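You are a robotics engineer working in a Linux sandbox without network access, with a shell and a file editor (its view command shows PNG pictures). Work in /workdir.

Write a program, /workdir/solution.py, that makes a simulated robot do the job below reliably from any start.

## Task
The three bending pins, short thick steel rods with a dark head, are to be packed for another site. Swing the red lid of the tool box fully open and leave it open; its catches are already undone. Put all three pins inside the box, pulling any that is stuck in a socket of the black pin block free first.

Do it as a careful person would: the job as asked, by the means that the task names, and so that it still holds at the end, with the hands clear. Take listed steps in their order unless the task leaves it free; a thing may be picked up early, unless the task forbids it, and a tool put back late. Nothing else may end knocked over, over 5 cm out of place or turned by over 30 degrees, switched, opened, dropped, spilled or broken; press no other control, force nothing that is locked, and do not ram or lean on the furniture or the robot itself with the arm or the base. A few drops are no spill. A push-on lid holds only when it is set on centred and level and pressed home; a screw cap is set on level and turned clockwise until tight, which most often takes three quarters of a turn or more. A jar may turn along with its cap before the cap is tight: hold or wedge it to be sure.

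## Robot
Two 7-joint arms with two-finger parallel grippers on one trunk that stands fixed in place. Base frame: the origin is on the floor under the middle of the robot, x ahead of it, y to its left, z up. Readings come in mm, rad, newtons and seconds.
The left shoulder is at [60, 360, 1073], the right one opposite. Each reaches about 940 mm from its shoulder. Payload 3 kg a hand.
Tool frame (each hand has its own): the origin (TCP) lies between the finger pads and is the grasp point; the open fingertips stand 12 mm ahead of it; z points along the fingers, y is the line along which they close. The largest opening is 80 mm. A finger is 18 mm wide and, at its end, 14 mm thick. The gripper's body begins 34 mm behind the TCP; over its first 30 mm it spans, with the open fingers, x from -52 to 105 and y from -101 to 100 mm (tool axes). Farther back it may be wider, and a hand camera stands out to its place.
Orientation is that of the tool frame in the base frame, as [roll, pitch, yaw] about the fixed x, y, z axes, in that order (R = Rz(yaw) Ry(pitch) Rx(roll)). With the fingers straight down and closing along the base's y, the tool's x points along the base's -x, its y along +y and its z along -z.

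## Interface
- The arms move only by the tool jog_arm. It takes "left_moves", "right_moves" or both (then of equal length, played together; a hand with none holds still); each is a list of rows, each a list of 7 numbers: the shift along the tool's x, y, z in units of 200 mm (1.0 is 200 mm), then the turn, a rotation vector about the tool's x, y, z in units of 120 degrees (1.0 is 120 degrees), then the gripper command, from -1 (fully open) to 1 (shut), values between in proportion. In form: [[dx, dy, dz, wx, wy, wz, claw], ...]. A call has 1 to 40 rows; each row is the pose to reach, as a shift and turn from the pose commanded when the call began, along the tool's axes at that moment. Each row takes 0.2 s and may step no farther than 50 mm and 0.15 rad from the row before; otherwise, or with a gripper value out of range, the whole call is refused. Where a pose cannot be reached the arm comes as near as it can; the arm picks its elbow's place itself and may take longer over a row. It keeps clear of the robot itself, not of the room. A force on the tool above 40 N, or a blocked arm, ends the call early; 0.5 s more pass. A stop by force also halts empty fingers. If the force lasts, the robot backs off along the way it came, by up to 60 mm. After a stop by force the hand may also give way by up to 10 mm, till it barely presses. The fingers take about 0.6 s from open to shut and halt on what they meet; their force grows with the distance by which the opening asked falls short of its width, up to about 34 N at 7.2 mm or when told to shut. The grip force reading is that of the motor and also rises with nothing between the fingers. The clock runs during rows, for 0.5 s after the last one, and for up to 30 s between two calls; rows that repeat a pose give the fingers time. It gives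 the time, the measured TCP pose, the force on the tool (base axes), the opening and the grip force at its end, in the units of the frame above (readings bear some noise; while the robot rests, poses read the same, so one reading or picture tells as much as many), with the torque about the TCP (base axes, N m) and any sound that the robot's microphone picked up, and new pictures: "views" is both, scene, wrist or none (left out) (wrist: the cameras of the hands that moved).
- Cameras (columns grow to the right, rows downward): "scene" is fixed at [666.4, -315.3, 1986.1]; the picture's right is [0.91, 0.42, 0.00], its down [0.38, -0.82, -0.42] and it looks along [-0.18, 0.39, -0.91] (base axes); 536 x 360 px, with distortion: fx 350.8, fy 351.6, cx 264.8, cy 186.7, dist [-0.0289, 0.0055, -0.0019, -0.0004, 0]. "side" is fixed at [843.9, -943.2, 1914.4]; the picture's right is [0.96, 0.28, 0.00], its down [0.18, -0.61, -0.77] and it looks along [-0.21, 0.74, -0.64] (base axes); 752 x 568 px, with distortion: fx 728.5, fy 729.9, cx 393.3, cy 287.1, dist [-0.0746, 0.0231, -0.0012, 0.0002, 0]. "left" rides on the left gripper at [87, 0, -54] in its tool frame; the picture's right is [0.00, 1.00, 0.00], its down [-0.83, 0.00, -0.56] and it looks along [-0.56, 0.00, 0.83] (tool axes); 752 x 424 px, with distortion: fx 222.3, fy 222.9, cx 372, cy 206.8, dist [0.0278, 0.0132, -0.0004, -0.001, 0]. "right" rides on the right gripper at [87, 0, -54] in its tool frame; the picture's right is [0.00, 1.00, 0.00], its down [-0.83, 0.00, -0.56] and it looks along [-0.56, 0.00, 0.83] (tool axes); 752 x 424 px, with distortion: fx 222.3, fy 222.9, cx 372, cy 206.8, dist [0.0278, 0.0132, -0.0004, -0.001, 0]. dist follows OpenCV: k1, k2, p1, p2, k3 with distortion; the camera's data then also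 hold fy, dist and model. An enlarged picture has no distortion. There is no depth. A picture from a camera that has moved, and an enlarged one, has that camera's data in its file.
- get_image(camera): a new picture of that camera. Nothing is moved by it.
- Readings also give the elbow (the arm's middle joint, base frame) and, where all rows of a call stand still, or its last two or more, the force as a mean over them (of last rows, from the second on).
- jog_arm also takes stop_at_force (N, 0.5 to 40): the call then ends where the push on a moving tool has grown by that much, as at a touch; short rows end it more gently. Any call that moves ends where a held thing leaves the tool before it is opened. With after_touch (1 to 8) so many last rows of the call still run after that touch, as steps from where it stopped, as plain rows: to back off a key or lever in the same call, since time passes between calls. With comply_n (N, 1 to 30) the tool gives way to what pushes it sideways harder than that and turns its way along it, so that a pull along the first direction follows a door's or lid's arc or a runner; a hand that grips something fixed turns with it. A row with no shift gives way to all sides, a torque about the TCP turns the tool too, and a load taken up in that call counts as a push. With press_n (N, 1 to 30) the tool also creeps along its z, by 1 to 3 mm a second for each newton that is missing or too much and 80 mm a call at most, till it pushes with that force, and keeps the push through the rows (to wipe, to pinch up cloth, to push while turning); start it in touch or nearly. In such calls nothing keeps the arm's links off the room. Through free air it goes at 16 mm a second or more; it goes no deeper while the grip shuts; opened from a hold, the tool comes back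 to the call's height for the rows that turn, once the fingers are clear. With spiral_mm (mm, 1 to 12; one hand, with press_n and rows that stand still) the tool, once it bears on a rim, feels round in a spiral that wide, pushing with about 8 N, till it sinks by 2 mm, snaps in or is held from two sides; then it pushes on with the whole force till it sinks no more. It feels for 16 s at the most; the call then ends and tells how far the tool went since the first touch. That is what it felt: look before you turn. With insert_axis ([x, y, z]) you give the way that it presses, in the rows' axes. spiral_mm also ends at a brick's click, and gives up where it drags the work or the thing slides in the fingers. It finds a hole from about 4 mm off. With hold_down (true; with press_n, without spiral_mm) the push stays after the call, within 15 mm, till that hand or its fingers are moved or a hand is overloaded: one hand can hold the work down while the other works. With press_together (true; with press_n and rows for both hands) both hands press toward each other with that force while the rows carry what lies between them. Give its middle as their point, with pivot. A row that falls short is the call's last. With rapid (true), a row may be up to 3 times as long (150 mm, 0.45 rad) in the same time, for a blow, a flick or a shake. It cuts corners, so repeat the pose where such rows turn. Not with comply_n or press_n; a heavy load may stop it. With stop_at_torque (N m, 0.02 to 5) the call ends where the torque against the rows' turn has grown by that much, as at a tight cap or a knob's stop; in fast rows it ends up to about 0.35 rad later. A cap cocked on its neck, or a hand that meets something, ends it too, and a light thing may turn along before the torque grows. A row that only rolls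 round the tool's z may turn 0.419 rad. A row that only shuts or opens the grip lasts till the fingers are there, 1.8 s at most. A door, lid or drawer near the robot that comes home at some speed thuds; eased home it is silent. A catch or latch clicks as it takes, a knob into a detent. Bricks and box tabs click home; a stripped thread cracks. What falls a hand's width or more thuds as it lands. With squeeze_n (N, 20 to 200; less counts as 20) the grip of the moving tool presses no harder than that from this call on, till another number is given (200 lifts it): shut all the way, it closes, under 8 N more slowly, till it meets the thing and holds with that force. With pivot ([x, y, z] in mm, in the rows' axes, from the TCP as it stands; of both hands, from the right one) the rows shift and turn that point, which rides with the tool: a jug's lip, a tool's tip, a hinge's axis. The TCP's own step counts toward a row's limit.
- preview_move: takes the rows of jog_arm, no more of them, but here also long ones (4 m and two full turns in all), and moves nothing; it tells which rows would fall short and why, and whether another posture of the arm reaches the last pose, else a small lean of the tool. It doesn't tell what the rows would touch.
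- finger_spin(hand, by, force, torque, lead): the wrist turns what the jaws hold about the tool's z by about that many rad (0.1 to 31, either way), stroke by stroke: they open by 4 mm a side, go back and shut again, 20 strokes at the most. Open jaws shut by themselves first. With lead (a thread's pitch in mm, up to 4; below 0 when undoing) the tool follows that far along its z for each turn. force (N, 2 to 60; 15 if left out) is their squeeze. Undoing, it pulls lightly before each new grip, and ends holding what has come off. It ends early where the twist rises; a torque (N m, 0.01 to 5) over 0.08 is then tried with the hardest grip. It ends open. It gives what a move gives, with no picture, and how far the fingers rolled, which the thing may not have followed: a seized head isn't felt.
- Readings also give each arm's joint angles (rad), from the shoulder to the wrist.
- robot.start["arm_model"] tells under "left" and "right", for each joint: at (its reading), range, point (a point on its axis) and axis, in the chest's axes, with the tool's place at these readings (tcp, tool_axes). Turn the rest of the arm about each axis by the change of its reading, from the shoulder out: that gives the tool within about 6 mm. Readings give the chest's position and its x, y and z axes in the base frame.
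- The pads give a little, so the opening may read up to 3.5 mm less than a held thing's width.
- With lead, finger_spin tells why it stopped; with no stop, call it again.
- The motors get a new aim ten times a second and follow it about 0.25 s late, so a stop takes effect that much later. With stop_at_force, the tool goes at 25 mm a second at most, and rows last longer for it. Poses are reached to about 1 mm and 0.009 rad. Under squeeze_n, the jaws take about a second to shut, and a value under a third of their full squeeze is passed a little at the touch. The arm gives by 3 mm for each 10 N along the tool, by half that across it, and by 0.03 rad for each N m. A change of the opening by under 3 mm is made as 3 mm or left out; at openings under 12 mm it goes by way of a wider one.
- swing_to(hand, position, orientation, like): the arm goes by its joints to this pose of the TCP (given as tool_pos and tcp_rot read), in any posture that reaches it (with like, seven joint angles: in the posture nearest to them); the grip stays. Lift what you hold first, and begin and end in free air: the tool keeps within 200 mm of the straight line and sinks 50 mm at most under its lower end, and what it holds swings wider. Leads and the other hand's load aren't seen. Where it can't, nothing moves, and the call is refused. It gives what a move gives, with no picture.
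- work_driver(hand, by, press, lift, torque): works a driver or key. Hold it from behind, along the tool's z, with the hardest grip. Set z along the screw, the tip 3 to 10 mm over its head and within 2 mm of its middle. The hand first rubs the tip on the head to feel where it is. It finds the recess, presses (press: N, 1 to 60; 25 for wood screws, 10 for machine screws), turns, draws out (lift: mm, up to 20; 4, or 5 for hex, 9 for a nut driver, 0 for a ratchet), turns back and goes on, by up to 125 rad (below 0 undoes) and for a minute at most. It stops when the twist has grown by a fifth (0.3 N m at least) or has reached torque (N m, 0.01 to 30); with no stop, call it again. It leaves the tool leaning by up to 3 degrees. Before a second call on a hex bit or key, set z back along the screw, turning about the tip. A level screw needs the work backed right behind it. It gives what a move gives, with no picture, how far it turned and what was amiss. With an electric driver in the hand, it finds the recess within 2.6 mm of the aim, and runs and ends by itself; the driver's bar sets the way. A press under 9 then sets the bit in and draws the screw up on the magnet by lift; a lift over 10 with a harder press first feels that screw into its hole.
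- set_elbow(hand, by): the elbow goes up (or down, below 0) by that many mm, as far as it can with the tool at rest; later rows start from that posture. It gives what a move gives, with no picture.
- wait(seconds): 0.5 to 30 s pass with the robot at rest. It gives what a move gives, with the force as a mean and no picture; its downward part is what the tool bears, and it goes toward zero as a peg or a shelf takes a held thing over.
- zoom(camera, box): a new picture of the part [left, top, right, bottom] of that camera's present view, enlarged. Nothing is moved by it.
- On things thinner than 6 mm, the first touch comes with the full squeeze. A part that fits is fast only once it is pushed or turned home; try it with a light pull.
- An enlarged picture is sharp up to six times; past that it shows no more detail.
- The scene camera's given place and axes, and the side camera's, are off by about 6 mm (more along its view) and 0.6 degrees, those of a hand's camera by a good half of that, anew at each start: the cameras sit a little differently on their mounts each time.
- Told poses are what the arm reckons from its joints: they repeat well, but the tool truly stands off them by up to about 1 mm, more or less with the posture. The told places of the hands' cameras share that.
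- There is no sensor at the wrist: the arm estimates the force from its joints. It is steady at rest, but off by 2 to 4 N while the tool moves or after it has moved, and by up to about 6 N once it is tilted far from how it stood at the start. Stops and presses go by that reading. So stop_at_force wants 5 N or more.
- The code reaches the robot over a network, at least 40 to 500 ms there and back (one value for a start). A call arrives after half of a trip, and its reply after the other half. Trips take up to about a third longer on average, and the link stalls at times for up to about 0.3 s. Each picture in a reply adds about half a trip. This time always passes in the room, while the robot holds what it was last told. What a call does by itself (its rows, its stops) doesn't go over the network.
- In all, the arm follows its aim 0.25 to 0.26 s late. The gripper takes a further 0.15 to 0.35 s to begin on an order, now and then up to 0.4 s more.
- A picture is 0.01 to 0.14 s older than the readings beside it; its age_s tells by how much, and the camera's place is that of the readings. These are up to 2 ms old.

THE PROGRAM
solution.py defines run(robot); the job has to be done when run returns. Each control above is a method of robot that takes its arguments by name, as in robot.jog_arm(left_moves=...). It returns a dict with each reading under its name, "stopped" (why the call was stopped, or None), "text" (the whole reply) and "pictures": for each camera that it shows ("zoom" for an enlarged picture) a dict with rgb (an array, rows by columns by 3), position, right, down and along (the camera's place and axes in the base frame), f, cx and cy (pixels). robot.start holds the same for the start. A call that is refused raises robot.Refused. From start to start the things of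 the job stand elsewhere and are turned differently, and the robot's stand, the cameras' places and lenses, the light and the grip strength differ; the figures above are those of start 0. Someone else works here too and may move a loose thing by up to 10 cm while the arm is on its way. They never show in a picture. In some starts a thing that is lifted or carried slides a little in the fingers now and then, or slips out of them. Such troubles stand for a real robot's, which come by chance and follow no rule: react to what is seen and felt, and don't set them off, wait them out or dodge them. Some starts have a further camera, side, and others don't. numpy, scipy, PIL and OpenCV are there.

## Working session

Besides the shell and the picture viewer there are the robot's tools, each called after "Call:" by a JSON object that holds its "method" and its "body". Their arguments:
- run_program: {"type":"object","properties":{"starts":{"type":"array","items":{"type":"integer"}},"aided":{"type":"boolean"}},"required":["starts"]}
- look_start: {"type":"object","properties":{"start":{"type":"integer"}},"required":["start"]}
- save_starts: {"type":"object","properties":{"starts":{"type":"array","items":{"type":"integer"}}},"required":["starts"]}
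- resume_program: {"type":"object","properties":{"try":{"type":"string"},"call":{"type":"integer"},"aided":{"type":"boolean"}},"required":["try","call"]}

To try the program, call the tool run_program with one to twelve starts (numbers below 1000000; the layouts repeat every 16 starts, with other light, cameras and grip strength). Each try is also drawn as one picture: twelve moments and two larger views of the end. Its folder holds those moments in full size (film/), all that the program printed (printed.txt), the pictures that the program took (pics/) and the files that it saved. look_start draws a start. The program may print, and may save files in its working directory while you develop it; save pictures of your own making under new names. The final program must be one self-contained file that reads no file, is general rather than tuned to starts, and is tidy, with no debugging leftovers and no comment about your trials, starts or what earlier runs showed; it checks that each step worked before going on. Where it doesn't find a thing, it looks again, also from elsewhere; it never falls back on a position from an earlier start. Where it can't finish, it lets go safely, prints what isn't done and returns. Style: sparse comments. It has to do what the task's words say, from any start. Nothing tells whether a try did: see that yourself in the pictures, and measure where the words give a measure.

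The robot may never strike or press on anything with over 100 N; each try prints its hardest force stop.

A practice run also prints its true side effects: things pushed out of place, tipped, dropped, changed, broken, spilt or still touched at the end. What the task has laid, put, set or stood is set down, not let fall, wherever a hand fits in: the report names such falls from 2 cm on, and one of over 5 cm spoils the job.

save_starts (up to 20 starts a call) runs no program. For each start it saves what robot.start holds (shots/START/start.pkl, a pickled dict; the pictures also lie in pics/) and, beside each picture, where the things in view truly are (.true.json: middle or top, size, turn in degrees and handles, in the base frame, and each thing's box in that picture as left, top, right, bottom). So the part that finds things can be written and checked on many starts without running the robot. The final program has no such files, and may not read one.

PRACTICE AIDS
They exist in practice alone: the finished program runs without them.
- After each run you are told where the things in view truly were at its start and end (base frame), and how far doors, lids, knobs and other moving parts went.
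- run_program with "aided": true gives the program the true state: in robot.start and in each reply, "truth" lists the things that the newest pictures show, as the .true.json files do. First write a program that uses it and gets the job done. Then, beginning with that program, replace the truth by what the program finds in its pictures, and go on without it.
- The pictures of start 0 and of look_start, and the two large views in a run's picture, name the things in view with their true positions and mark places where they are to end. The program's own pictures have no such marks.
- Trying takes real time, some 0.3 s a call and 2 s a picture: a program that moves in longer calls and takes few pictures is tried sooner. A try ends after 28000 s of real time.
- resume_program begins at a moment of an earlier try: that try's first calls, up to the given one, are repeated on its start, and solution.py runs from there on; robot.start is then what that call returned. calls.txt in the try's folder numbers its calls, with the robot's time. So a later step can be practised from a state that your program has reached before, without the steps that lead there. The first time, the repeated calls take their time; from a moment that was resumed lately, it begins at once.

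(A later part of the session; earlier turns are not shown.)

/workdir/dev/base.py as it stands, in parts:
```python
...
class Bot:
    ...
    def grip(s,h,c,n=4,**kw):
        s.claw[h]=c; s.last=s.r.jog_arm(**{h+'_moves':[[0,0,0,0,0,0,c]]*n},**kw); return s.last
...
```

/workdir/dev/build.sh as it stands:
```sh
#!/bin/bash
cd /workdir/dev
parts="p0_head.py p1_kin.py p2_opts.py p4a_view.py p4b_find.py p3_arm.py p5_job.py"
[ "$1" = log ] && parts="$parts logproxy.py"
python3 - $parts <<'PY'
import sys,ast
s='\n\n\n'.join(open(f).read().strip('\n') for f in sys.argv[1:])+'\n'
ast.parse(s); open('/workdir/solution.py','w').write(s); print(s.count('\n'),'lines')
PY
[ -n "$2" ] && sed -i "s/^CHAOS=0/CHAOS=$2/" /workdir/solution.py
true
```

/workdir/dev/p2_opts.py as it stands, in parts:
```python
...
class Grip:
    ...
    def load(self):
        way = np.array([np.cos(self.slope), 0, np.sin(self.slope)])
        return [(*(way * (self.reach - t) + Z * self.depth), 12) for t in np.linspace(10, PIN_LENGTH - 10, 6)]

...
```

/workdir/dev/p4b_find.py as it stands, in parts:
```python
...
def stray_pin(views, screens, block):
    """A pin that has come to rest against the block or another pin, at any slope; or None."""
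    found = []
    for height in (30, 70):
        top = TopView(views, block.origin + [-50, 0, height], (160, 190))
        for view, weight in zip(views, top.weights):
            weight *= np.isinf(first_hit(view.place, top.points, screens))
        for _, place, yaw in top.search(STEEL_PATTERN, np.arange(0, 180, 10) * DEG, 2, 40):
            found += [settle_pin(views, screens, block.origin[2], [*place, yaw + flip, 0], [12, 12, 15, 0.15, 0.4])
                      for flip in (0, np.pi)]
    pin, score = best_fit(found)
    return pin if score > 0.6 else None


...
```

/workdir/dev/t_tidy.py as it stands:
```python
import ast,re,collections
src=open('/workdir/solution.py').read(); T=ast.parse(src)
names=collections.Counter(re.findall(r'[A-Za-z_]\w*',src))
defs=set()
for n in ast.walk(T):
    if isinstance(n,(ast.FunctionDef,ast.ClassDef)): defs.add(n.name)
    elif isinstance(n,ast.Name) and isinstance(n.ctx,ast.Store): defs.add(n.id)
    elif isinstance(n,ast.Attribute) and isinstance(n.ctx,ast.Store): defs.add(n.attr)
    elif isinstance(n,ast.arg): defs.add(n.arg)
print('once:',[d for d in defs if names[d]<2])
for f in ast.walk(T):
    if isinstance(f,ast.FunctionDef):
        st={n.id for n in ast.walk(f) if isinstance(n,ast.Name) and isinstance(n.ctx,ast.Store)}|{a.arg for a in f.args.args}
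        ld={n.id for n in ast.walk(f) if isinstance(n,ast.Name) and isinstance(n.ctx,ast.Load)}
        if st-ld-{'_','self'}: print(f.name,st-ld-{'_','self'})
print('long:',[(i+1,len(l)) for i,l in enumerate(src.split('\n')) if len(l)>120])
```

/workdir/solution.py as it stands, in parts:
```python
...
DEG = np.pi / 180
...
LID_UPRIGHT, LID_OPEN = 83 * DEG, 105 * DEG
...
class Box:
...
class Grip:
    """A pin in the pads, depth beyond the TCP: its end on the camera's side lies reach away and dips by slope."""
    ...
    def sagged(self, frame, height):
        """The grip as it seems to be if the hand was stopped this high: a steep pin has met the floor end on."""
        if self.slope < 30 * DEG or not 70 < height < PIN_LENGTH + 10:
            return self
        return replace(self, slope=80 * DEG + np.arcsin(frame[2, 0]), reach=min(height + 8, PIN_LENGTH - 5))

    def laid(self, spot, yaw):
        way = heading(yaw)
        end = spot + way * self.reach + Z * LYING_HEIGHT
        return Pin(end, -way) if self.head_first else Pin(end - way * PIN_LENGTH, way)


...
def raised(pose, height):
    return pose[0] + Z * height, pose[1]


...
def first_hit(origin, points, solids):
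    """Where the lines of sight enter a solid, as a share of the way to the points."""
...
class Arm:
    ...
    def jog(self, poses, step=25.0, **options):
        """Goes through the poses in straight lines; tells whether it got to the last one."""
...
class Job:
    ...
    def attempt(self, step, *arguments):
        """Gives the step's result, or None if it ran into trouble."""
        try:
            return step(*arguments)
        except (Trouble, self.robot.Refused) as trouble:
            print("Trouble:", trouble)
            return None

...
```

```bash
cd /workdir/dev && cat p4a_view.py; cat mockrun.py events.py
```

```text
def ramp(values, zero, one):
    return np.clip((values - zero) / (one - zero), 0, 1)


def tints(rgb):
    """Red over green and green over blue as log ratios, and the brightness."""
    rgb = rgb.astype(np.float32)
    logs = np.log(cv2.GaussianBlur(rgb, (0, 0), 0.6) + 4)
    return logs[..., 0] - logs[..., 1], logs[..., 1] - logs[..., 2], rgb.max(2)


def wood_colour(rgb):
    """Tints and brightness of the bench, which is a little warmer than the greys whatever the colour cast."""
    colours = np.stack(tints(rgb), -1).reshape(-1, 3)
    colours = colours[colours[:, 2] > 0.45 * np.median(colours[:, 2])]
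    grey = np.median(colours[colours[:, 1] < np.percentile(colours[:, 1], 45)], axis=0)
    red, warm, _ = (colours - grey).T
    wooden = (red > 0) & (red < 0.28) & (warm > 0.13) & (warm < 0.38)
    return np.median(colours[wooden], axis=0) if wooden.mean() > 0.01 else grey + [0.11, 0.22, 0]


def first_hit(origin, points, solids):
    """Where the lines of sight enter a solid, as a share of the way to the points."""
    first = np.full(points.shape[:-1], np.inf)
    for centre, axes, half in solids:
        start, way = (origin - centre) @ axes, (points - origin) @ axes + 1e-9
        a, b = (-half - start) / way, (half - start) / way
        near, far = np.minimum(a, b).max(-1), np.maximum(a, b).min(-1)
        first = np.where((near < far) & (far > 0), np.minimum(first, near), first)
    return first


class View:
    """A picture with its camera, and how red, dark and wooden each pixel looks."""

    def __init__(self, picture, wood):
        self.axes = np.column_stack([picture[name] for name in ("right", "down", "along")])
        self.place = np.array(picture["position"], float)
        self.focal = np.array([picture["f"], picture.get("fy", picture["f"])])
        self.centre = np.array([picture["cx"], picture["cy"]])
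        self.dist = np.array(picture.get("dist", np.zeros(5)), float)
        self.size = np.array(picture["rgb"].shape[1::-1])
        self.opening = None
        red, warm, value = tints(picture["rgb"])
        red, warm, value = red - wood[0], warm - wood[1], value / wood[2]
        wooden = ramp(warm, -0.15, -0.04) * ramp(warm, 0.3, 0.2) * ramp(red, 0.4, 0.25) * ramp(value, 0.25, 0.45)
        self.maps = {"red": ramp(red, 0.2, 0.75) * ramp(warm - 0.3 * red, 0.1, -0.05),
                     "dark": ramp(value, 0.75, 0.3), "wood": wooden, "not wood": 1 - wooden,
                     "steel": (1 - wooden) * ramp(value, 0.3, 0.5), "light": np.log(value + 0.05)}

    def project(self, points):
        """Pixels of the points, and which of them are in the picture and clear of the fingers."""
        local = (points - self.place) @ self.axes
        x, y = np.clip(np.moveaxis(local[..., :2] / np.maximum(local[..., 2:], 1), -1, 0), -3, 3)
        k1, k2, p1, p2, k3 = self.dist
        r = x * x + y * y
        gain = 1 + r * (k1 + r * (k2 + r * k3))
        pixels = self.centre + self.focal * np.stack([x * gain + 2 * p1 * x * y + p2 * (r + 2 * x * x),
                                                      y * gain + 2 * p2 * x * y + p1 * (r + 2 * y * y)], -1)
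        seen = (local[..., 2] > 20) & (r < 4) & (pixels > 1).all(-1) & (pixels < self.size - 2).all(-1)
        if self.opening is not None:
            beside = np.abs(x) * 93 - self.opening / 2
            seen &= (y < 0.27) | (y < 0.78) & ((beside < -6) | (beside > 85 * y - 4))
        return pixels, seen

    def sample(self, name, points):
        pixels, seen = self.project(points)
        values = ndimage.map_coordinates(self.maps[name], np.moveaxis(pixels[..., ::-1], -1, 0),
                                         order=1, mode="nearest")
        return values, seen

    def along(self, corners, inside, spacing):
        """Points along a line of corners, with the normals that point away from inside as seen here."""
        edges = np.diff(corners, axis=0)
        ends = np.concatenate([[0], np.cumsum(np.linalg.norm(edges, axis=1))])
        marks = np.arange(spacing / 2, ends[-1], spacing)
        k = np.searchsorted(ends, marks) - 1
        points = corners[k] + unit(edges[k]) * (marks - ends[k])[:, None]
        normals = unit(np.cross(edges[k], points - self.place) + 1e-9)
        return points, normals * np.sign(((points - inside) * normals).sum(1, keepdims=True))

    def outline(self, cloud, spacing):
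        """The rim of a convex part, as seen here."""
        middle = cloud.mean(0)
        toward = unit(middle - self.place)
        side = unit(np.cross(toward, [0.6, 0.8, 0.01]))
        local = (cloud - self.place) @ np.column_stack([side, np.cross(toward, side), toward])
        flat = 1000 * local[:, :2] / np.maximum(local[:, 2:], 5)
        hull = cv2.convexHull(flat.astype(np.float32), returnPoints=False).ravel()
        return self.along(cloud[np.append(hull, hull[0])], middle, spacing)

    def contrasts(self, name, points, normals, reach, blur, screens=()):
        """How strongly a look ends at 41 offsets along each normal, within twice reach; and which are seen."""
        offsets = np.linspace(-2.8, 2.8, 57)[:, None] * reach
        values, seen = self.sample(name, points[:, None] + normals[:, None] * offsets)
        width = 10 * blur / reach
        fall = ndimage.gaussian_filter1d(values, width, order=1, mode="nearest") * width * -2.5
        seen = ndimage.minimum_filter1d(seen, 5) & (first_hit(self.place, points, screens) > 1)[:, None]
        return (np.clip(fall, 0, 1) * seen)[:, 8:-8], seen[:, 28]


def fit(views, thing, reach, shifts=None, turns=(Z,), screens=()):
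    """Moves a thing till its outline lies on the pictures' edges; gives it and the share that does."""
    shifts = turn(Z, thing.yaw).T[:2] if shifts is None else shifts
    count = len(shifts) + len(turns)
    steps = {4: 5, 5: 3}.get(count, 8)
    grid = np.stack(np.meshgrid(*[np.linspace(-1, 1, 2 * steps + 1)] * count), -1).reshape(-1, count)
    while True:
        blur = max(0.8 * reach / steps, 0.8)
        rows = [(*view.contrasts(name, points, normals, reach, blur, screens), points, normals)
                for view in views for name, (points, normals) in thing.edges(view)]
        contrasts, seen, points, normals = (np.concatenate(column) for column in zip(*rows))
        if seen.sum() < 8:
            return thing, 0.0
        contrasts, points, normals = contrasts[seen], points[seen], normals[seen]
        radius = np.linalg.norm(points - thing.middle, axis=1).max()
        moves = np.array([[*way, 0, 0, 0] for way in shifts] + [[0, 0, 0, *axis / radius] for axis in turns])
        levers = np.hstack([normals, np.cross(points - thing.middle, normals)]) @ moves.T
        score = -0.002 * len(points) * (grid ** 2).sum(1)
        for lever, contrast in zip(levers, contrasts):
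            score += np.interp(grid @ lever, np.linspace(-2, 2, 41), contrast)
        motion = reach * grid[score.argmax()] @ moves
        thing = thing.moved(motion[:3], motion[3:])
        if reach < 2.1:
            return thing, float((contrasts.max(1) > 0.2).mean())
        reach = max(2, reach * min(0.55, 2.2 / steps))


@dataclass
class Pads:
    """The edges of the dark pads against the pale fingers, which show where a hand's camera really sits."""
    middle: np.ndarray
    frame: np.ndarray
    opening: float

    def moved(self, shift, spin):
        return Pads(self.middle + shift, turn(spin, 1) @ self.frame, self.opening)

    def edges(self, view):
        for side in (-1, 1):
            corners = self.middle + (PAD_EDGE + Y * self.opening / 2) * [1, side, 1] @ self.frame.T
            yield "dark", view.along(corners, corners.mean(0), 1.0)


class HandCamera:
    """Places a hand's pictures by the tool's pose and by what they show of the pads."""

    def __init__(self, picture):
        self.wood = wood_colour(picture["rgb"])
        self.mounts = []

    def view(self, picture, pose, opening):
        place, frame = pose
        view = View(picture, self.wood)
        if opening > 70:
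            pads, _ = fit([view], Pads(place, frame, opening), 12, view.axes.T, ())
            pads, share = fit([view], pads, 2, view.axes.T, [view.axes[:, 2]])
            if share > 0.8:
                self.mounts.append(np.vstack([view.place - pads.middle, view.axes.T]) @ pads.frame)
        if self.mounts:
            mount = np.median(self.mounts, axis=0) @ frame.T
            view.place, view.axes = place + mount[0], mount[1:].T
        view.opening = opening
        return view


exec(''.join(open(f'/workdir/dev/{f}.py').read()+'\n' for f in ['p0_head','p1_kin','p2_opts','p4a_view','p4b_find','p3_arm','p5_job','mock']))
def traced(name,fmt):
    f=getattr(Job,name)
    def g(self,*a,**k):
        r=f(self,*a,**k); out.append(fmt(self,a,r)); return r
    setattr(Job,name,g)
last={}
ot=Job.travel
def tr(self,arm,plans):
    p=ot(self,arm,plans); last['p']=p; last['a']=arm.side[0]; return p
Job.travel=tr
traced('open_lid',lambda s,a,r:f"lid{last['a']}{np.round(np.array(last['p'].note)/[DEG,DEG,1]).astype(int)}g{last['p'].gap:.0f}")
traced('pick',lambda s,a,r:f"|{last['a']}({last['p'].note.slope/DEG:.0f},{last['p'].note.reach:.0f})g{last['p'].gap:.0f}")
traced('make_room_for_lid',lambda s,a,r:f"shift{last['a']}g{last['p'].gap:.0f}")
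def fl(s,a,_):
    r=last['p'].note; return (f"box({s.box.local(r.middle)[1]:.0f})" if s.box.covers(r.middle) else f"relay({r.middle[0]:.0f},{r.middle[1]:.0f})")+f"g{last['p'].gap:.0f}"
traced('lay',fl)
def print2(*a): out.append(' '.join(map(str,a))[:60]) if not str(a[0]).startswith('Done') else None
import builtins; print=print2
def go(i,box=None,edit=None):
    global M,out
    out=[]; M=Mock(i,box); t0=time.time()
    if edit: edit(M)
    run(M)
    builtins.print(i,sum(bool(M.box.covers(p.middle)) for p in M.pins),f'{M.t:.0f}s cpu{time.time()-t0:.0f}',*out,'#',M.near(),flush=True)
if __name__=='__main__':
    for i in map(int,sys.argv[1:] or range(16)): go(i)
import pickle,sys,numpy as np,glob
np.set_printoptions(precision=0,suppress=True,linewidth=200)
for d in sys.argv[1:]:
  for d in sorted(glob.glob('/workdir/runs/'+d)):
    L=pickle.load(open(d+'/log.pkl','rb'))['log']; print(d.split('/')[-1],'cpu',int(sum(x[4] for x in L)),'max',int(max(x[4] for x in L)))
    prev=L[0][3]; pins=None; line=''
    for i,(name,st,kw,rep,cpu) in enumerate(L):
        h=kw.get('hand') or kw.get('camera') or ('left' if 'left_moves' in kw else 'right')
        tag='/'.join(x for x in st.split('/') if x not in('do','jog','swing','g','view','attempt','next_step'))
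        if 'refused' in rep: print('  ',i,tag,'REFUSED',rep['refused'][:150]); continue
        if h+'_opening' in rep:
            lost=14<prev[h+'_opening']<29 and rep[h+'_opening']<10
            if lost or rep.get('stopped'): print('  ',i,h[0],tag,'LOST' if lost else '',np.array(prev[h+'_tool_pos']),'->',np.array(rep[h+'_tool_pos']),np.array(rep[h+'_ft_force']),str(rep.get('stopped'))[:70])
            if name=='swing_to':
                dq=np.abs(np.array(kw['like'])-rep[h+'_joint angles']).max()
                if dq>0.4: print('  ',i,h[0],tag,'dq',round(dq,2))
            snd=[x for x in rep.get('text','').split('\n') if 'heard' in x.lower() or 'sound' in x.lower() or 'thud' in x]
            if snd: print('  ',i,h[0],tag,snd)
            prev=rep
        if name=='get_image' and 'truth' in rep and ('aim_at' not in st):
            P=sorted(tuple(int(v) for v in o['centre']) for o in rep['truth'] if o['name']=='bending pin')
            if len(P)==3 and P!=pins: print('  ',i,h[0],tag.split('/')[0],P); pins=P
```

```bash
cd /workdir/dev && ./build.sh final && python3 t_tidy.py; (timeout 500 python3 mockrun.py 1 3 > /tmp/mk1.txt 2>&1 &) ; timeout 500 python3 mockrun.py 7 13 > /tmp/mk2.txt 2>&1; sleep 20; cat /tmp/mk1.txt /tmp/mk2.txt; nproc
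```

```text
1722 lines
once: ['run']
stray_pin {'weight'}
long: []
1 3 210s cpu42 |r(65,87)g14 relay(620,-270)g14 lidr[30 30  1]g14 |r(0,64)g14 box(76)g12 |r(65,87)g14 box(28)g10 |r(0,64)g14 box(-20)g12 # dish12@fetch_pin stand21@fetch_pin edge122(0.00) top230
3 3 290s cpu44 lidl[30 30  1]g14 |l(-12,64)g14 box(76)g12 |r(65,87)g14 relay(580,-210)g14 |l(15,64)g14 box(4)g11 |r(65,87)g14 relay(580,-210)g14 |l(15,64)g14 box(-52)g11 # dish27@lay edge117(0.00) top429
7 3 232s cpu48 lidl[30  0  1]g14 shiftlg14 lidl[30  0  1]g14 |l(65,87)g14 box(-68)g10 |r(65,87)g14 box(-2)g12 |l(30,76)g14 box(54)g13 #  edge167(0.00) top231
13 3 233s cpu34 lidl[40 15 -1]g14 |r(65,87)g14 box(66)g12 |r(0,64)g14 box(4)g12 |r(55,87)g12 relay(600,-210)g14 |l(15,64)g14 box(-52)g11 # dish12@fetch_pin edge62(0.00) top456
2
```

```bash
cd /workdir/runs && ls | tail -30; sed -n 36,60p 030_start317/calls.txt | cut -c1-250
```

```text
029_start1183
030_start312
030_start313
030_start314
030_start315
030_start316
030_start317
030_start318
030_start319
030_start320
030_start321
030_start322
030_start323
031_start317
032_start317
033_start317
034_start317
035_start317
036_start1210
036_start1221
036_start1232
037_start314
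038_start1213
038_start1218
038_start1220
038_start1227
039_start1229
039_start1234
039_start1236
039_start1243
36 83.9 s get_image
37 86.2 s jog_arm
38 86.2 s get_image
39 88.7 s jog_arm
40 90.7 s jog_arm
41 93.5 s jog_arm
42 99.7 s swing_to
43 100.9 s swing_to
44 102.4 s swing_to
45 104.0 s swing_to
46 105.7 s swing_to
47 105.7 s get_image
48 113.0 s jog_arm
49 115.6 s jog_arm
50 117.0 s swing_to
51 117.1 s get_image
52 126.4 s jog_arm
53 129.9 s jog_arm
54 131.9 s swing_to
55 133.2 s swing_to
56 134.8 s swing_to
57 137.1 s swing_to
58 139.7 s swing_to
59 141.3 s swing_to
60 141.4 s get_image
```

```bash
cd /workdir/dev && python3 - <<'E'
s=open('p4b_find.py').read()
old='''        for view, weight in zip(views, top.weights):
            weight *= np.isinf(first_hit(view.place, top.points, screens))
'''
new='''        top.weights = [weight * np.isinf(first_hit(view.place, top.points, screens))
                       for view, weight in zip(views, top.weights)]
'''
assert old in s
open('p4b_find.py','w').write(s.replace(old,new))
E
./build.sh final && python3 t_tidy.py; cp ../solution.py final_040.py; ./build.sh log; cat ../runs/030_start317/printed.txt | head -20; for r in 031 032 033 034 035; do echo == $r; head -c 600 ../runs/${r}_start317/printed.txt; done
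```

```text
1722 lines
once: ['run']
long: []
1759 lines
Trouble: the pin met something on its way down
Trouble: the pin slipped out of the fingers
Trouble: no arm can look there
Trouble: no arm can look there
Trouble: no arm can look there
Trouble: no arm can look there
Trouble: no arm can look there
Trouble: no arm can look there
Trouble: no arm can look there
Trouble: no arm can look there
Trouble: no arm can look there
Trouble: no arm can look there
Trouble: no arm can look there
Trouble: no arm can look there
Trouble: no arm can look there
Trouble: no arm can look there
Not done: the lid is not fully open; only 0 of the 3 pins are in the box
== 031
stopped in row 22 (right hand): the force on the tool changed by as much as was asked; the commanded pose now lies on the row's line, as far along as the tool got
clock 113.0
right_tool_pos [540.3, 150.7, 989.8]
right_tcp_rot [-3.135, -0.29, -1.512]
right_ft_force [-0.6, 0.8, -3.3]
right_wrist_torque [-0.18, 0.13, -0.02]
right_opening 18.5
right_grasp_force 20.7
right_joint angles [1.241, 0.771, -0.562, 1.223, 0.161, 1.426, -0.89]
['clock: 113.0', "stopped in row 22 (right hand): the force on the tool changed by as much as was asked; the commanded pose now lies on the row's line, as far along == 032
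None
clock 126.4
right_tool_pos [586.6, 164.1, 923.3]
right_tcp_rot [-2.965, -0.002, -1.513]
right_ft_force [-1.4, 1.1, -2.5]
right_wrist_torque [-0.13, -0.06, 0.05]
right_opening 0.0
right_grasp_force 18.7
right_joint angles [1.141, 0.742, -0.435, 1.471, 0.22, 0.86, -0.932]
['clock: 126.4']
== 033
None
clock 130.1
right_tool_pos [587.4, 164.3, 1134.4]
right_tcp_rot [-2.971, 0.002, -1.508]
right_ft_force [-0.2, 1.6, -4.9]
right_wrist_torque [-0.27, -0.03, -0.08]
right_opening 0.0
right_grasp_force 19.4
right_joint angles [1.112, 0.602, -0.461, 1.14, 0.154, 1.316, -0.922]
['clock: 130.1']
== 034
None [('tool_pos', [796.8, -182.8, 1049.7]), ('tcp_rot', [3.14, 0.436, -2.883]), ('ft_force', [-0.8, 0.7, -4.7]), ('opening', 18.7), ('grasp_force', 20.7)]
== 035
None [('tool_pos', [725.8, -190.1, 1155.4]), ('tcp_rot', [-3.11, 0.3, -2.679]), ('ft_force', [-2.1, 0.6, -4.0]), ('opening', 18.7), ('grasp_force', 20.7)]
```

Call:
{"method": "run_program", "body": {"starts": [317], "aided": true}}

```text
start 317: the program ran to its end; ended at 311 s after 145 calls; force stops 0; side effects: none; picture: runs/040_start317/film.png
truly, at the start (base frame, mm): tool box lid middle [621.0, 146.0, 1067.0], turned to -0.0 degrees (shut 0.0, open 105.0); bending pin middle [798.0, -180.0, 965.0], turned 0.0 degrees; tool box middle [621.0, 145.0, 963.0], turned -177.0 degrees; bending pin middle [798.0, -80.0, 965.0], turned 0.0 degrees; bending pin middle [620.0, -267.0, 910.0], turned 0.0 degrees
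truly, at the end (base frame, mm): tool box lid middle [631.0, -33.0, 1118.0], turned to 105.0 degrees (shut 0.0, open 105.0); bending pin middle [538.0, 137.0, 915.0], turned 6.0 degrees; tool box middle [622.0, 144.0, 963.0], turned -177.0 degrees; bending pin middle [645.0, 125.0, 914.0], turned 3.0 degrees; bending pin middle [592.0, 161.0, 915.0], turned 4.0 degrees; vice screw bar middle [383.0, 510.0, 946.0], turned to -0.0 degrees (shut 0.0, open 200.0); vice jaw middle [458.0, 510.0, 970.0], slid to -0.0 (shut 0.0, open 80.0)
truly, parts that move: tool box lid turns from 0 (shut) to 105 (open) degrees: -0 at the start, -0 to 105 on the way, 105 at the end; right tool box catch turns from 0 (shut) to 90 (open) degrees: 90 at the start, 90 to 90 on the way, 90 at the end; left tool box catch turns from 0 (shut) to 90 (open) degrees: 90 at the start, 90 to 90 on the way, 90 at the end; vice jaw slides from 0 (shut) to 80 (open) mm: -0 at the start, -0 to -0 on the way, -0 at the end; vice screw bar turns from 0 (shut) to 200 (open) degrees: -0 at the start, -0 to -0 on the way, -0 at the end; anti-spatter spray bottle trigger turns from 0 (shut) to 20 (open) degrees: -0 at the start, -0 to -0 on the way, -0 at the end
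Trouble: the pin slipped out of the fingers
Done: the lid is open and the pins are in the box
```

```bash
cd /workdir/dev && python3 events.py '040_*'; python3 showlog.py ../runs/040_start317 2>/dev/null | sed -n 30,75p | cut -c1-200
```

```text
040_start317 cpu 47 max 6
   5 l take_stock [(620, -267, 910), (798, -180, 965), (798, -80, 965)]
   47 r lay [(538, 131, 1110), (620, -267, 910), (798, -80, 965)]
   51 r lay [(538, 137, 915), (620, -267, 910), (798, -80, 965)]
   69 r lay [(538, 137, 915), (592, 161, 1098), (798, -80, 965)]
   73 r lay [(538, 137, 915), (592, 161, 915), (798, -80, 965)]
   94 r lay [(538, 137, 915), (553, -207, 911), (592, 161, 915)]
   102 r fetch_pin/pick/pull_free LOST [ 561. -208.  914.] -> [ 561. -208.  964.] [-0.  1. -1.] stopped in row 10 (right hand): the held thing left the tool; the comm
   109 l take_stock [(538, 137, 915), (549, -207, 911), (592, 161, 915)]
   136 l lay [(538, 137, 915), (592, 161, 915), (646, 124, 1097)]
   140 l lay [(538, 137, 915), (592, 161, 915), (645, 125, 914)]
29  get_ l attempt/next_step/take_stock/find_box/look_at_box/look cpu0.0 [[798, -180, 965], [798, -80, 965], [620, -267, 910]]
30 70.8 swin l attempt/next_step/fetch_pin/pick/park/travel cpu2.5 p[ 476  396 1378] F[ 0 -1  0] op79.9 dq0.01
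31 72.3 swin l attempt/next_step/fetch_pin/pick/park/travel cpu0.0 p[ 280  470 1380] F[ 1  1 -1] op79.9 dq0.03
32 75.1 swin r attempt/next_step/fetch_pin/pick/travel cpu0.6 p[ 494 -457 1322] F[0 0 0] op80.1 dq0.00
33 76.7 swin r attempt/next_step/fetch_pin/pick/travel cpu0.0 p[ 670 -355 1213] F[0 0 0] op80.1 dq0.05
34 78.0 swin r attempt/next_step/fetch_pin/pick/travel cpu0.0 p[ 761 -191 1068] F[-1  0  0] op80.1 dq0.01
35 80.0 jog_ r attempt/next_step/fetch_pin/pick/set_fingers cpu0.0 p[ 761 -191 1068] F[-1  1 -2] op42.0 n5
36  get_ r attempt/next_step/fetch_pin/pick/aim_at_pin cpu0.0 [[798, -180, 965], [798, -80, 965], [620, -267, 910]]
37 82.4 jog_ r attempt/next_step/fetch_pin/pick cpu0.1 p[ 780 -186 1031] F[-1  1 -1] op42.0 n5
38  get_ r attempt/next_step/fetch_pin/pick/aim_at_pin cpu0.0 [[798, -180, 965], [798, -80, 965], [620, -267, 910]]
39 84.9 jog_ r attempt/next_step/fetch_pin/pick cpu0.1 p[ 797 -182  995] F[0 0 0] op42.0 n6
40 86.9 jog_ r attempt/next_step/fetch_pin/pick/set_fingers cpu0.0 p[ 797 -182  995] F[-1  1 -1] op18.7 n5
41 89.7 jog_ r attempt/next_step/fetch_pin/pick/pull_free cpu0.0 p[ 797 -182 1050] F[ 0  1 -4] op18.7 n11
42 94.7 swin r attempt/next_step/lay/travel cpu4.1 p[ 785 -202 1076] F[ 0  0 -3] op18.7 dq0.02
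43 95.7 swin r attempt/next_step/lay/travel cpu0.0 p[ 782 -208 1075] F[-1  1 -3] op18.7 dq0.01
44 97.4 swin r attempt/next_step/lay/travel cpu0.0 p[ 658 -161 1319] F[-1  1 -4] op18.7 dq0.04
45 98.8 swin r attempt/next_step/lay/travel cpu0.0 p[ 558   19 1343] F[-1 -1 -3] op18.7 dq0.01
46 100.5 swin r attempt/next_step/lay/travel cpu0.0 p[ 538  148 1134] F[ 1  0 -4] op18.7 dq0.04
47  get_ r attempt/next_step/lay cpu0.0 [[538, 131, 1110], [798, -80, 965], [620, -267, 910]]
48 110.0 jog_ r attempt/next_step/lay cpu0.1 p[538 162 919] F[0 0 0] op18.3 n30
49 111.8 jog_ r attempt/next_step/lay/set_fingers cpu0.0 p[538 163 919] F[-1  0  1] op30.4 n5
50 115.3 jog_ r attempt/next_step/lay cpu0.0 p[ 537  163 1134] F[-2  0 -3] op30.4 n15
51  get_ r attempt/next_step/lay cpu0.0 [[538, 137, 915], [798, -80, 965], [620, -267, 910]]
52 118.8 swin r attempt/next_step/fetch_pin/pick/travel cpu2.0 p[ 529   94 1290] F[0 1 0] op30.4 dq0.05
53 120.2 swin r attempt/next_step/fetch_pin/pick/travel cpu0.0 p[ 556  -13 1291] F[-1  1  0] op30.4 dq0.04
54 121.5 swin r attempt/next_step/fetch_pin/pick/travel cpu0.0 p[ 544 -108 1272] F[-1  1  0] op30.4 dq0.10
55 122.8 swin r attempt/next_step/fetch_pin/pick/travel cpu0.0 p[ 603 -176 1148] F[0 0 0] op30.4 dq0.01
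56 124.2 swin r attempt/next_step/fetch_pin/pick/travel cpu0.0 p[ 616 -262 1024] F[-1  2 -1] op30.4 dq0.04
57 126.0 jog_ r attempt/next_step/fetch_pin/pick/set_fingers cpu0.0 p[ 616 -262 1024] F[-1  1 -1] op42.2 n5
58  get_ r attempt/next_step/fetch_pin/pick/aim_at_pin cpu0.0 [[538, 137, 915], [798, -80, 965], [620, -267, 910]]
59 129.5 jog_ r attempt/next_step/fetch_pin/pick cpu0.3 p[ 621 -262  960] F[1 0 1] op42.2 n7
60  get_ r attempt/next_step/fetch_pin/pick/aim_at_pin cpu0.0 [[538, 137, 915], [798, -80, 965], [620, -267, 910]]
61 132.5 jog_ r attempt/next_step/fetch_pin/pick cpu0.3 p[ 621 -262  914] F[-1  0 -1] op42.2 n6
62 134.7 jog_ r attempt/next_step/fetch_pin/pick/set_fingers cpu0.0 p[ 621 -262  914] F[-1  0 -1] op18.5 n5
63 137.3 jog_ r attempt/next_step/fetch_pin/pick/pull_free cpu0.0 p[ 621 -263  965] F[ 0  1 -4] op18.5 n10
64 141.0 swin r attempt/next_step/lay/travel cpu2.4 p[ 692 -225  978] F[-2  0 -4] op18.5 dq0.01
65 142.8 swin r attempt/next_step/lay/travel cpu0.0 p[ 773 -196 1078] F[-1  0 -5] op18.5 dq0.05
66 144.2 swin r attempt/next_step/lay/travel cpu0.0 p[ 671 -129 1277] F[-1  0 -4] op18.5 dq0.01
67 145.4 swin r attempt/next_step/lay/travel cpu0.0 p[ 574   58 1289] F[ 0  1 -3] op18.5 dq0.08
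68 146.7 swin r attempt/next_step/lay/travel cpu0.0 p[ 593  166 1103] F[-1  1 -3] op18.5 dq0.07
69  get_ r attempt/next_step/lay cpu0.0 [[538, 137, 915], [798, -80, 965], [592, 161, 1098]]
70 154.9 jog_ r attempt/next_step/lay cpu0.1 p[593 166 920] F[-1  1 -1] op18.5 n25
71 156.6 jog_ r attempt/next_step/lay/set_fingers cpu0.0 p[593 166 919] F[-1  0  0] op30.4 n5
72 159.8 jog_ r attempt/next_step/lay cpu0.0 p[ 593  167 1103] F[ 0  0 -2] op30.4 n13
73  get_ r attempt/next_step/lay cpu0.0 [[538, 137, 915], [798, -80, 965], [592, 161, 915]]
74 167.9 swin r attempt/next_step/fetch_pin/pick/travel cpu6.8 p[ 553   76 1254] F[0 2 0] op30.4 dq0.05
```

View /workdir/runs/040_start317/film.png

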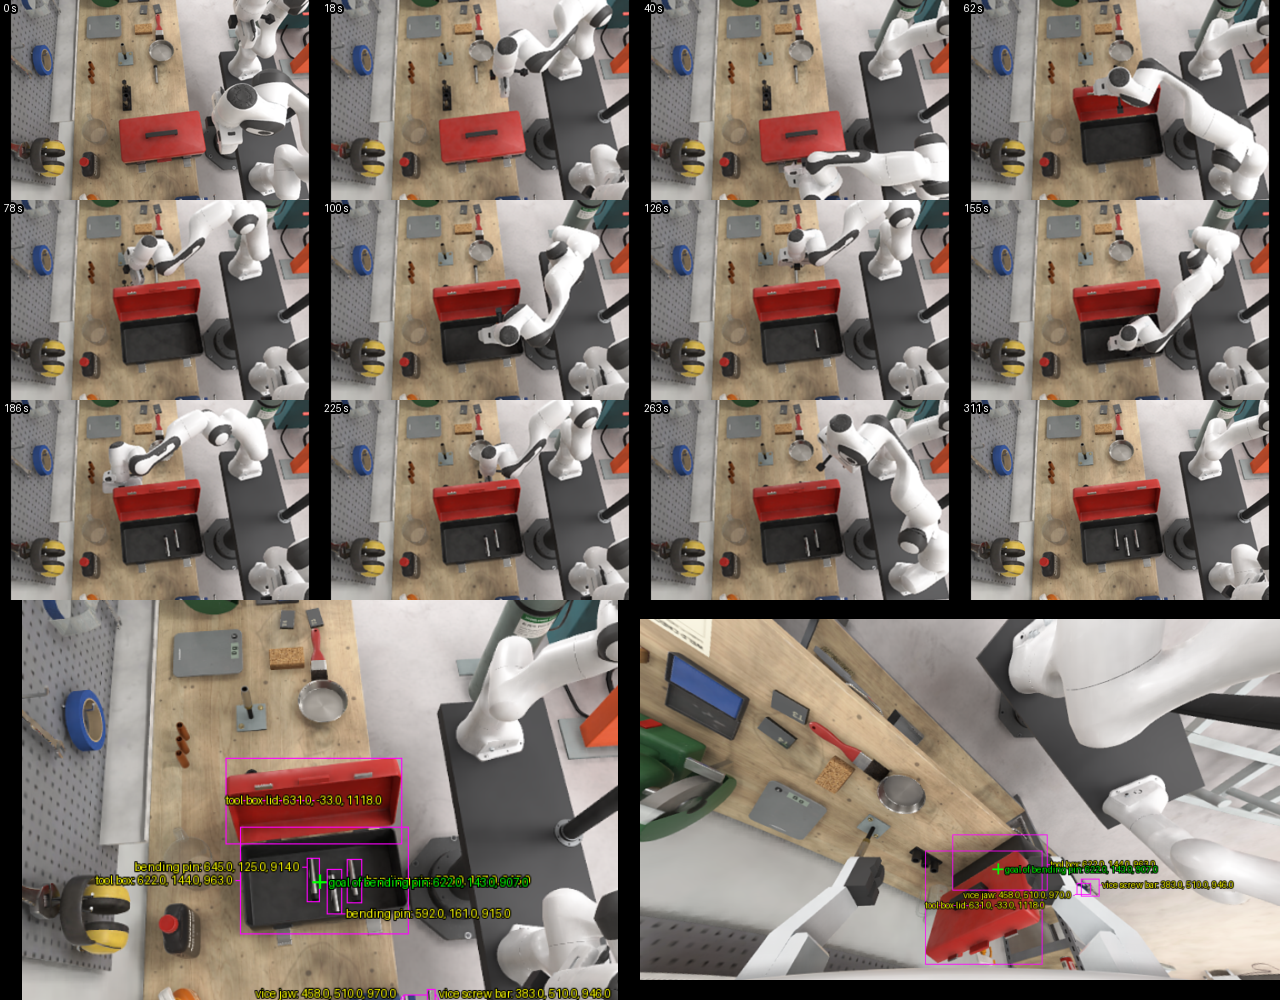

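```bash
cd /workdir/dev && cat > sagtest.py <<'E'
class _WT:
    spots=np.zeros((0,3))
    def margin(s,p): return p[...,0]-430
    def clearance(s,p): return np.full(p.shape[:-1],500.)
def _run(robot):
    job=Job(robot); job.worktop=_WT(); job.box=Box(np.array([621.5,144.5,900.]),93*DEG,LID_OPEN)
    arm=job.arms[0]; arm.grip=Grip(65*DEG,87); arm.claw=1.0; job.arms[1].parked=True; job.stock_taken=True; job.handovers={'x':0}
    for _ in range(4):
        if job.holder:
            print(arm.grip); job.attempt(job.next_step)
    print(job.packed)
E
./build.sh log; cat sagtest.py >> ../solution.py
```

```text
1759 lines
```

Call:
{"method": "resume_program", "body": {"try": "030_start317", "call": 46, "aided": true}}

```text
start 317: the program ran to its end; ended at 123 s after 8 calls; force stops 0; side effects: none; picture: runs/041_start317/film.png
truly, at the start (base frame, mm): tool box lid middle [621.0, 146.0, 1067.0], turned to -0.0 degrees (shut 0.0, open 105.0); bending pin middle [798.0, -180.0, 965.0], turned 0.0 degrees; tool box middle [621.0, 145.0, 963.0], turned -177.0 degrees; bending pin middle [798.0, -80.0, 965.0], turned 0.0 degrees; bending pin middle [620.0, -267.0, 910.0], turned 0.0 degrees
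truly, at the end (base frame, mm): tool box lid middle [632.0, -33.0, 1118.0], turned to 105.0 degrees (shut 0.0, open 105.0); bending pin middle [553.0, 144.0, 915.0], turned 25.0 degrees; tool box middle [623.0, 144.0, 963.0], turned -177.0 degrees; bending pin middle [620.0, -267.0, 910.0], turned 0.0 degrees; right tool box catch middle [505.0, 271.0, 986.0], turned to 90.0 degrees (shut 0.0, open 90.0); left tool box catch middle [729.0, 282.0, 986.0], turned to 90.0 degrees (shut 0.0, open 90.0); left workbench drawer middle [645.0, 154.0, 778.0], slid to 0.0 (shut 0.0, open 415.0); vice jaw middle [458.0, 510.0, 970.0], slid to -0.0 (shut 0.0, open 80.0); vice screw bar middle [383.0, 510.0, 946.0], turned to -0.0 degrees (shut 0.0, open 200.0); lid middle [978.0, 250.0, 1115.0], turned -90.0 degrees
truly, parts that move: tool box lid turns from 0 (shut) to 105 (open) degrees: -0 at the start, -0 to 105 on the way, 105 at the end; vice screw bar turns from 0 (shut) to 200 (open) degrees: -0 at the start, -0 to -0 on the way, -0 at the end; vice jaw slides from 0 (shut) to 80 (open) mm: -0 at the start, -0 to -0 on the way, -0 at the end; right tool box catch turns from 0 (shut) to 90 (open) degrees: 90 at the start, 90 to 90 on the way, 90 at the end; left tool box catch turns from 0 (shut) to 90 (open) degrees: 90 at the start, 90 to 90 on the way, 90 at the end; left workbench drawer slides from 0 (shut) to 415 (open) mm: 0 at the start, 0 to 0 on the way, 0 at the end
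resumed ['chest position', 'chest axes', 'arm_model']
Grip(slope=1.1344640137963142, reach=87, depth=0.0, head_first=False)
[Pin(top=array([533.25061294, 193.25960066, 915.        ]), way=array([ 0.39073113, -0.92050485,  0.        ]), stray=False)]
```

```bash
cd /workdir/dev && python3 showlog.py ../runs/041_start317 2>/dev/null | cut -c1-200; python3 - <<'E'
import pickle,numpy as np
L=pickle.load(open('/workdir/runs/041_start317/log.pkl','rb'))['log']
for n,st,kw,rep,c in L:
    if 'truth' in rep: print(n,st[-20:],rep.get('right_tool_pos'),[(o['centre'],o.get('size')) for o in rep['truth'] if o['name']=='bending pin'])
E
```

```text
0 105.7 star r  cpu0.0 p[ 540  147 1135] F[ 1  0 -5] op18.7 n0
1 107.6 swin r _run/attempt/next_step/lay/travel cpu0.5 p[ 550  154 1135] F[ 0  1 -5] op18.7 dq0.02
2  get_ r _run/attempt/next_step/lay cpu0.0 [[556, 138, 1111]]
3 117.1 jog_ r _run/attempt/next_step/lay cpu0.1 p[545 167 919] F[0 0 0] op18.3 n30
4 119.1 jog_ r _run/attempt/next_step/lay/set_fingers cpu0.0 p[544 167 918] F[0 0 1] op30.4 n5
5 122.7 jog_ r _run/attempt/next_step/lay cpu0.0 p[ 544  167 1134] F[ 0  0 -1] op30.4 n15
6  get_ r _run/attempt/next_step/lay cpu0.0 [[553, 144, 915]]
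start  [540.0, 147.2, 1135.1] [([541.0, 130.0, 1112.0], [26.0, 23.0, 115.0]), ([798.0, -80.0, 965.0], [26.0, 23.0, 115.0])]
swing_to tep/lay/travel/swing [549.6, 153.8, 1134.7] [([556.0, 138.0, 1111.0], [26.0, 23.0, 115.0])]
get_image t/next_step/lay/view None [([556.0, 138.0, 1111.0], [26.0, 23.0, 115.0])]
jog_arm pt/next_step/lay/jog [544.7, 167.2, 919.4] [([554.0, 144.0, 915.0], [26.0, 23.0, 115.0])]
jog_arm /lay/set_fingers/jog [544.4, 167.4, 918.4] [([553.0, 144.0, 915.0], [26.0, 23.0, 115.0])]
jog_arm pt/next_step/lay/jog [544.1, 166.8, 1133.6] [([553.0, 144.0, 915.0], [26.0, 23.0, 115.0])]
get_image t/next_step/lay/view None [([553.0, 144.0, 915.0], [26.0, 23.0, 115.0])]
```

```bash
cd /workdir/dev && cat > sagtest.py <<'E'
class _WT:
    spots=np.zeros((0,3))
    def margin(s,p): return p[...,0]-430
    def clearance(s,p): return np.full(p.shape[:-1],500.)
def _run(robot):
    job=Job(robot); job.worktop=_WT(); job.box=Box(np.array([621.5,144.5,900.]),93*DEG,LID_OPEN)
    arm=job.arms[0]; arm.grip=Grip(65*DEG,87); arm.claw=1.0; job.arms[1].parked=True; job.stock_taken=True; job.handovers={'x':0}
    job.failed_lays=[arm.grip.laid(np.array([538,162,904.]),-87*DEG)]
    arm.grip=arm.grip.sagged(arm.aim[1],arm.aim[0][2]-904)
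    arm.jog([raised(arm.aim,145)],15)
    for _ in range(4):
        if job.holder:
            print(arm.grip); job.attempt(job.next_step)
    print(job.packed)
E
./build.sh log; cat sagtest.py >> ../solution.py; cat > showpin.py <<'E'
import pickle,numpy as np,sys,glob
from scipy.spatial.transform import Rotation as R
np.set_printoptions(precision=0,suppress=True,linewidth=200)
L=pickle.load(open(glob.glob('/workdir/runs/'+sys.argv[1])[0]+'/log.pkl','rb'))['log']
h=sys.argv[2] if len(sys.argv)>2 else 'right'
for i,(n,st,kw,rep,c) in enumerate(L):
    if 'truth' in rep and h+'_tool_pos' in rep:
        p=np.array(rep[h+'_tool_pos']); F=R.from_euler('xyz',rep[h+'_tcp_rot']).as_matrix()
        ps=[np.array(o['centre']) for o in rep['truth'] if o['name']=='bending pin']
        q=min(ps,key=lambda q:np.linalg.norm(q-p)) if ps else p
        print(i,n,st[-22:],p,'pitch',round(np.degrees(np.arcsin(F[2,0]))),'op',rep[h+'_opening'],'pin',q,'tool',(q-p)@F,np.array(rep[h+'_ft_force']),str(rep.get('stopped'))[:30])
E
```

```text
1759 lines
```

Call:
{"method": "resume_program", "body": {"try": "030_start317", "call": 48, "aided": true}}

```text
start 317: the program ran to its end; ended at 177 s after 35 calls; force stops 0; side effects: none; picture: runs/042_start317/film.png
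truly, at the start (base frame, mm): tool box lid middle [621.0, 146.0, 1067.0], turned to -0.0 degrees (shut 0.0, open 105.0); bending pin middle [798.0, -180.0, 965.0], turned 0.0 degrees; tool box middle [621.0, 145.0, 963.0], turned -177.0 degrees; bending pin middle [798.0, -80.0, 965.0], turned 0.0 degrees; bending pin middle [620.0, -267.0, 910.0], turned 0.0 degrees
truly, at the end (base frame, mm): tool box lid middle [632.0, -33.0, 1118.0], turned to 105.0 degrees (shut 0.0, open 105.0); bending pin middle [610.0, -198.0, 911.0], turned -21.0 degrees; tool box middle [623.0, 144.0, 963.0], turned -177.0 degrees; bending pin middle [798.0, -80.0, 965.0], turned 0.0 degrees; bending pin middle [622.0, -268.0, 910.0], turned -3.0 degrees; spattered gas nozzle middle [798.0, -390.0, 1022.0], turned 0.0 degrees; steel parts dish middle [578.0, -410.0, 921.0], turned 0.0 degrees; vice screw bar middle [383.0, 510.0, 946.0], turned to -0.0 degrees (shut 0.0, open 200.0); vice jaw middle [458.0, 510.0, 970.0], slid to -0.0 (shut 0.0, open 80.0)
truly, parts that move: tool box lid turns from 0 (shut) to 105 (open) degrees: -0 at the start, -0 to 105 on the way, 105 at the end; right tool box catch turns from 0 (shut) to 90 (open) degrees: 90 at the start, 90 to 90 on the way, 90 at the end; left tool box catch turns from 0 (shut) to 90 (open) degrees: 90 at the start, 90 to 90 on the way, 90 at the end; left workbench drawer slides from 0 (shut) to 415 (open) mm: 0 at the start, 0 to 0 on the way, 0 at the end; vice jaw slides from 0 (shut) to 80 (open) mm: -0 at the start, -0 to -0 on the way, -0 at the end; vice screw bar turns from 0 (shut) to 200 (open) degrees: -0 at the start, -0 to -0 on the way, -0 at the end
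resumed ['chest position', 'chest axes', 'arm_model']
Grip(slope=np.float64(1.6862634015954634), reach=np.float64(93.79999999999995), depth=0.0, head_first=False)
Trouble: the box is not where it was
Grip(slope=np.float64(1.6862634015954634), reach=np.float64(93.79999999999995), depth=0.0, head_first=False)
Skipping a look: no arm can look there
Trouble: the pin slipped out of the fingers
[]
```

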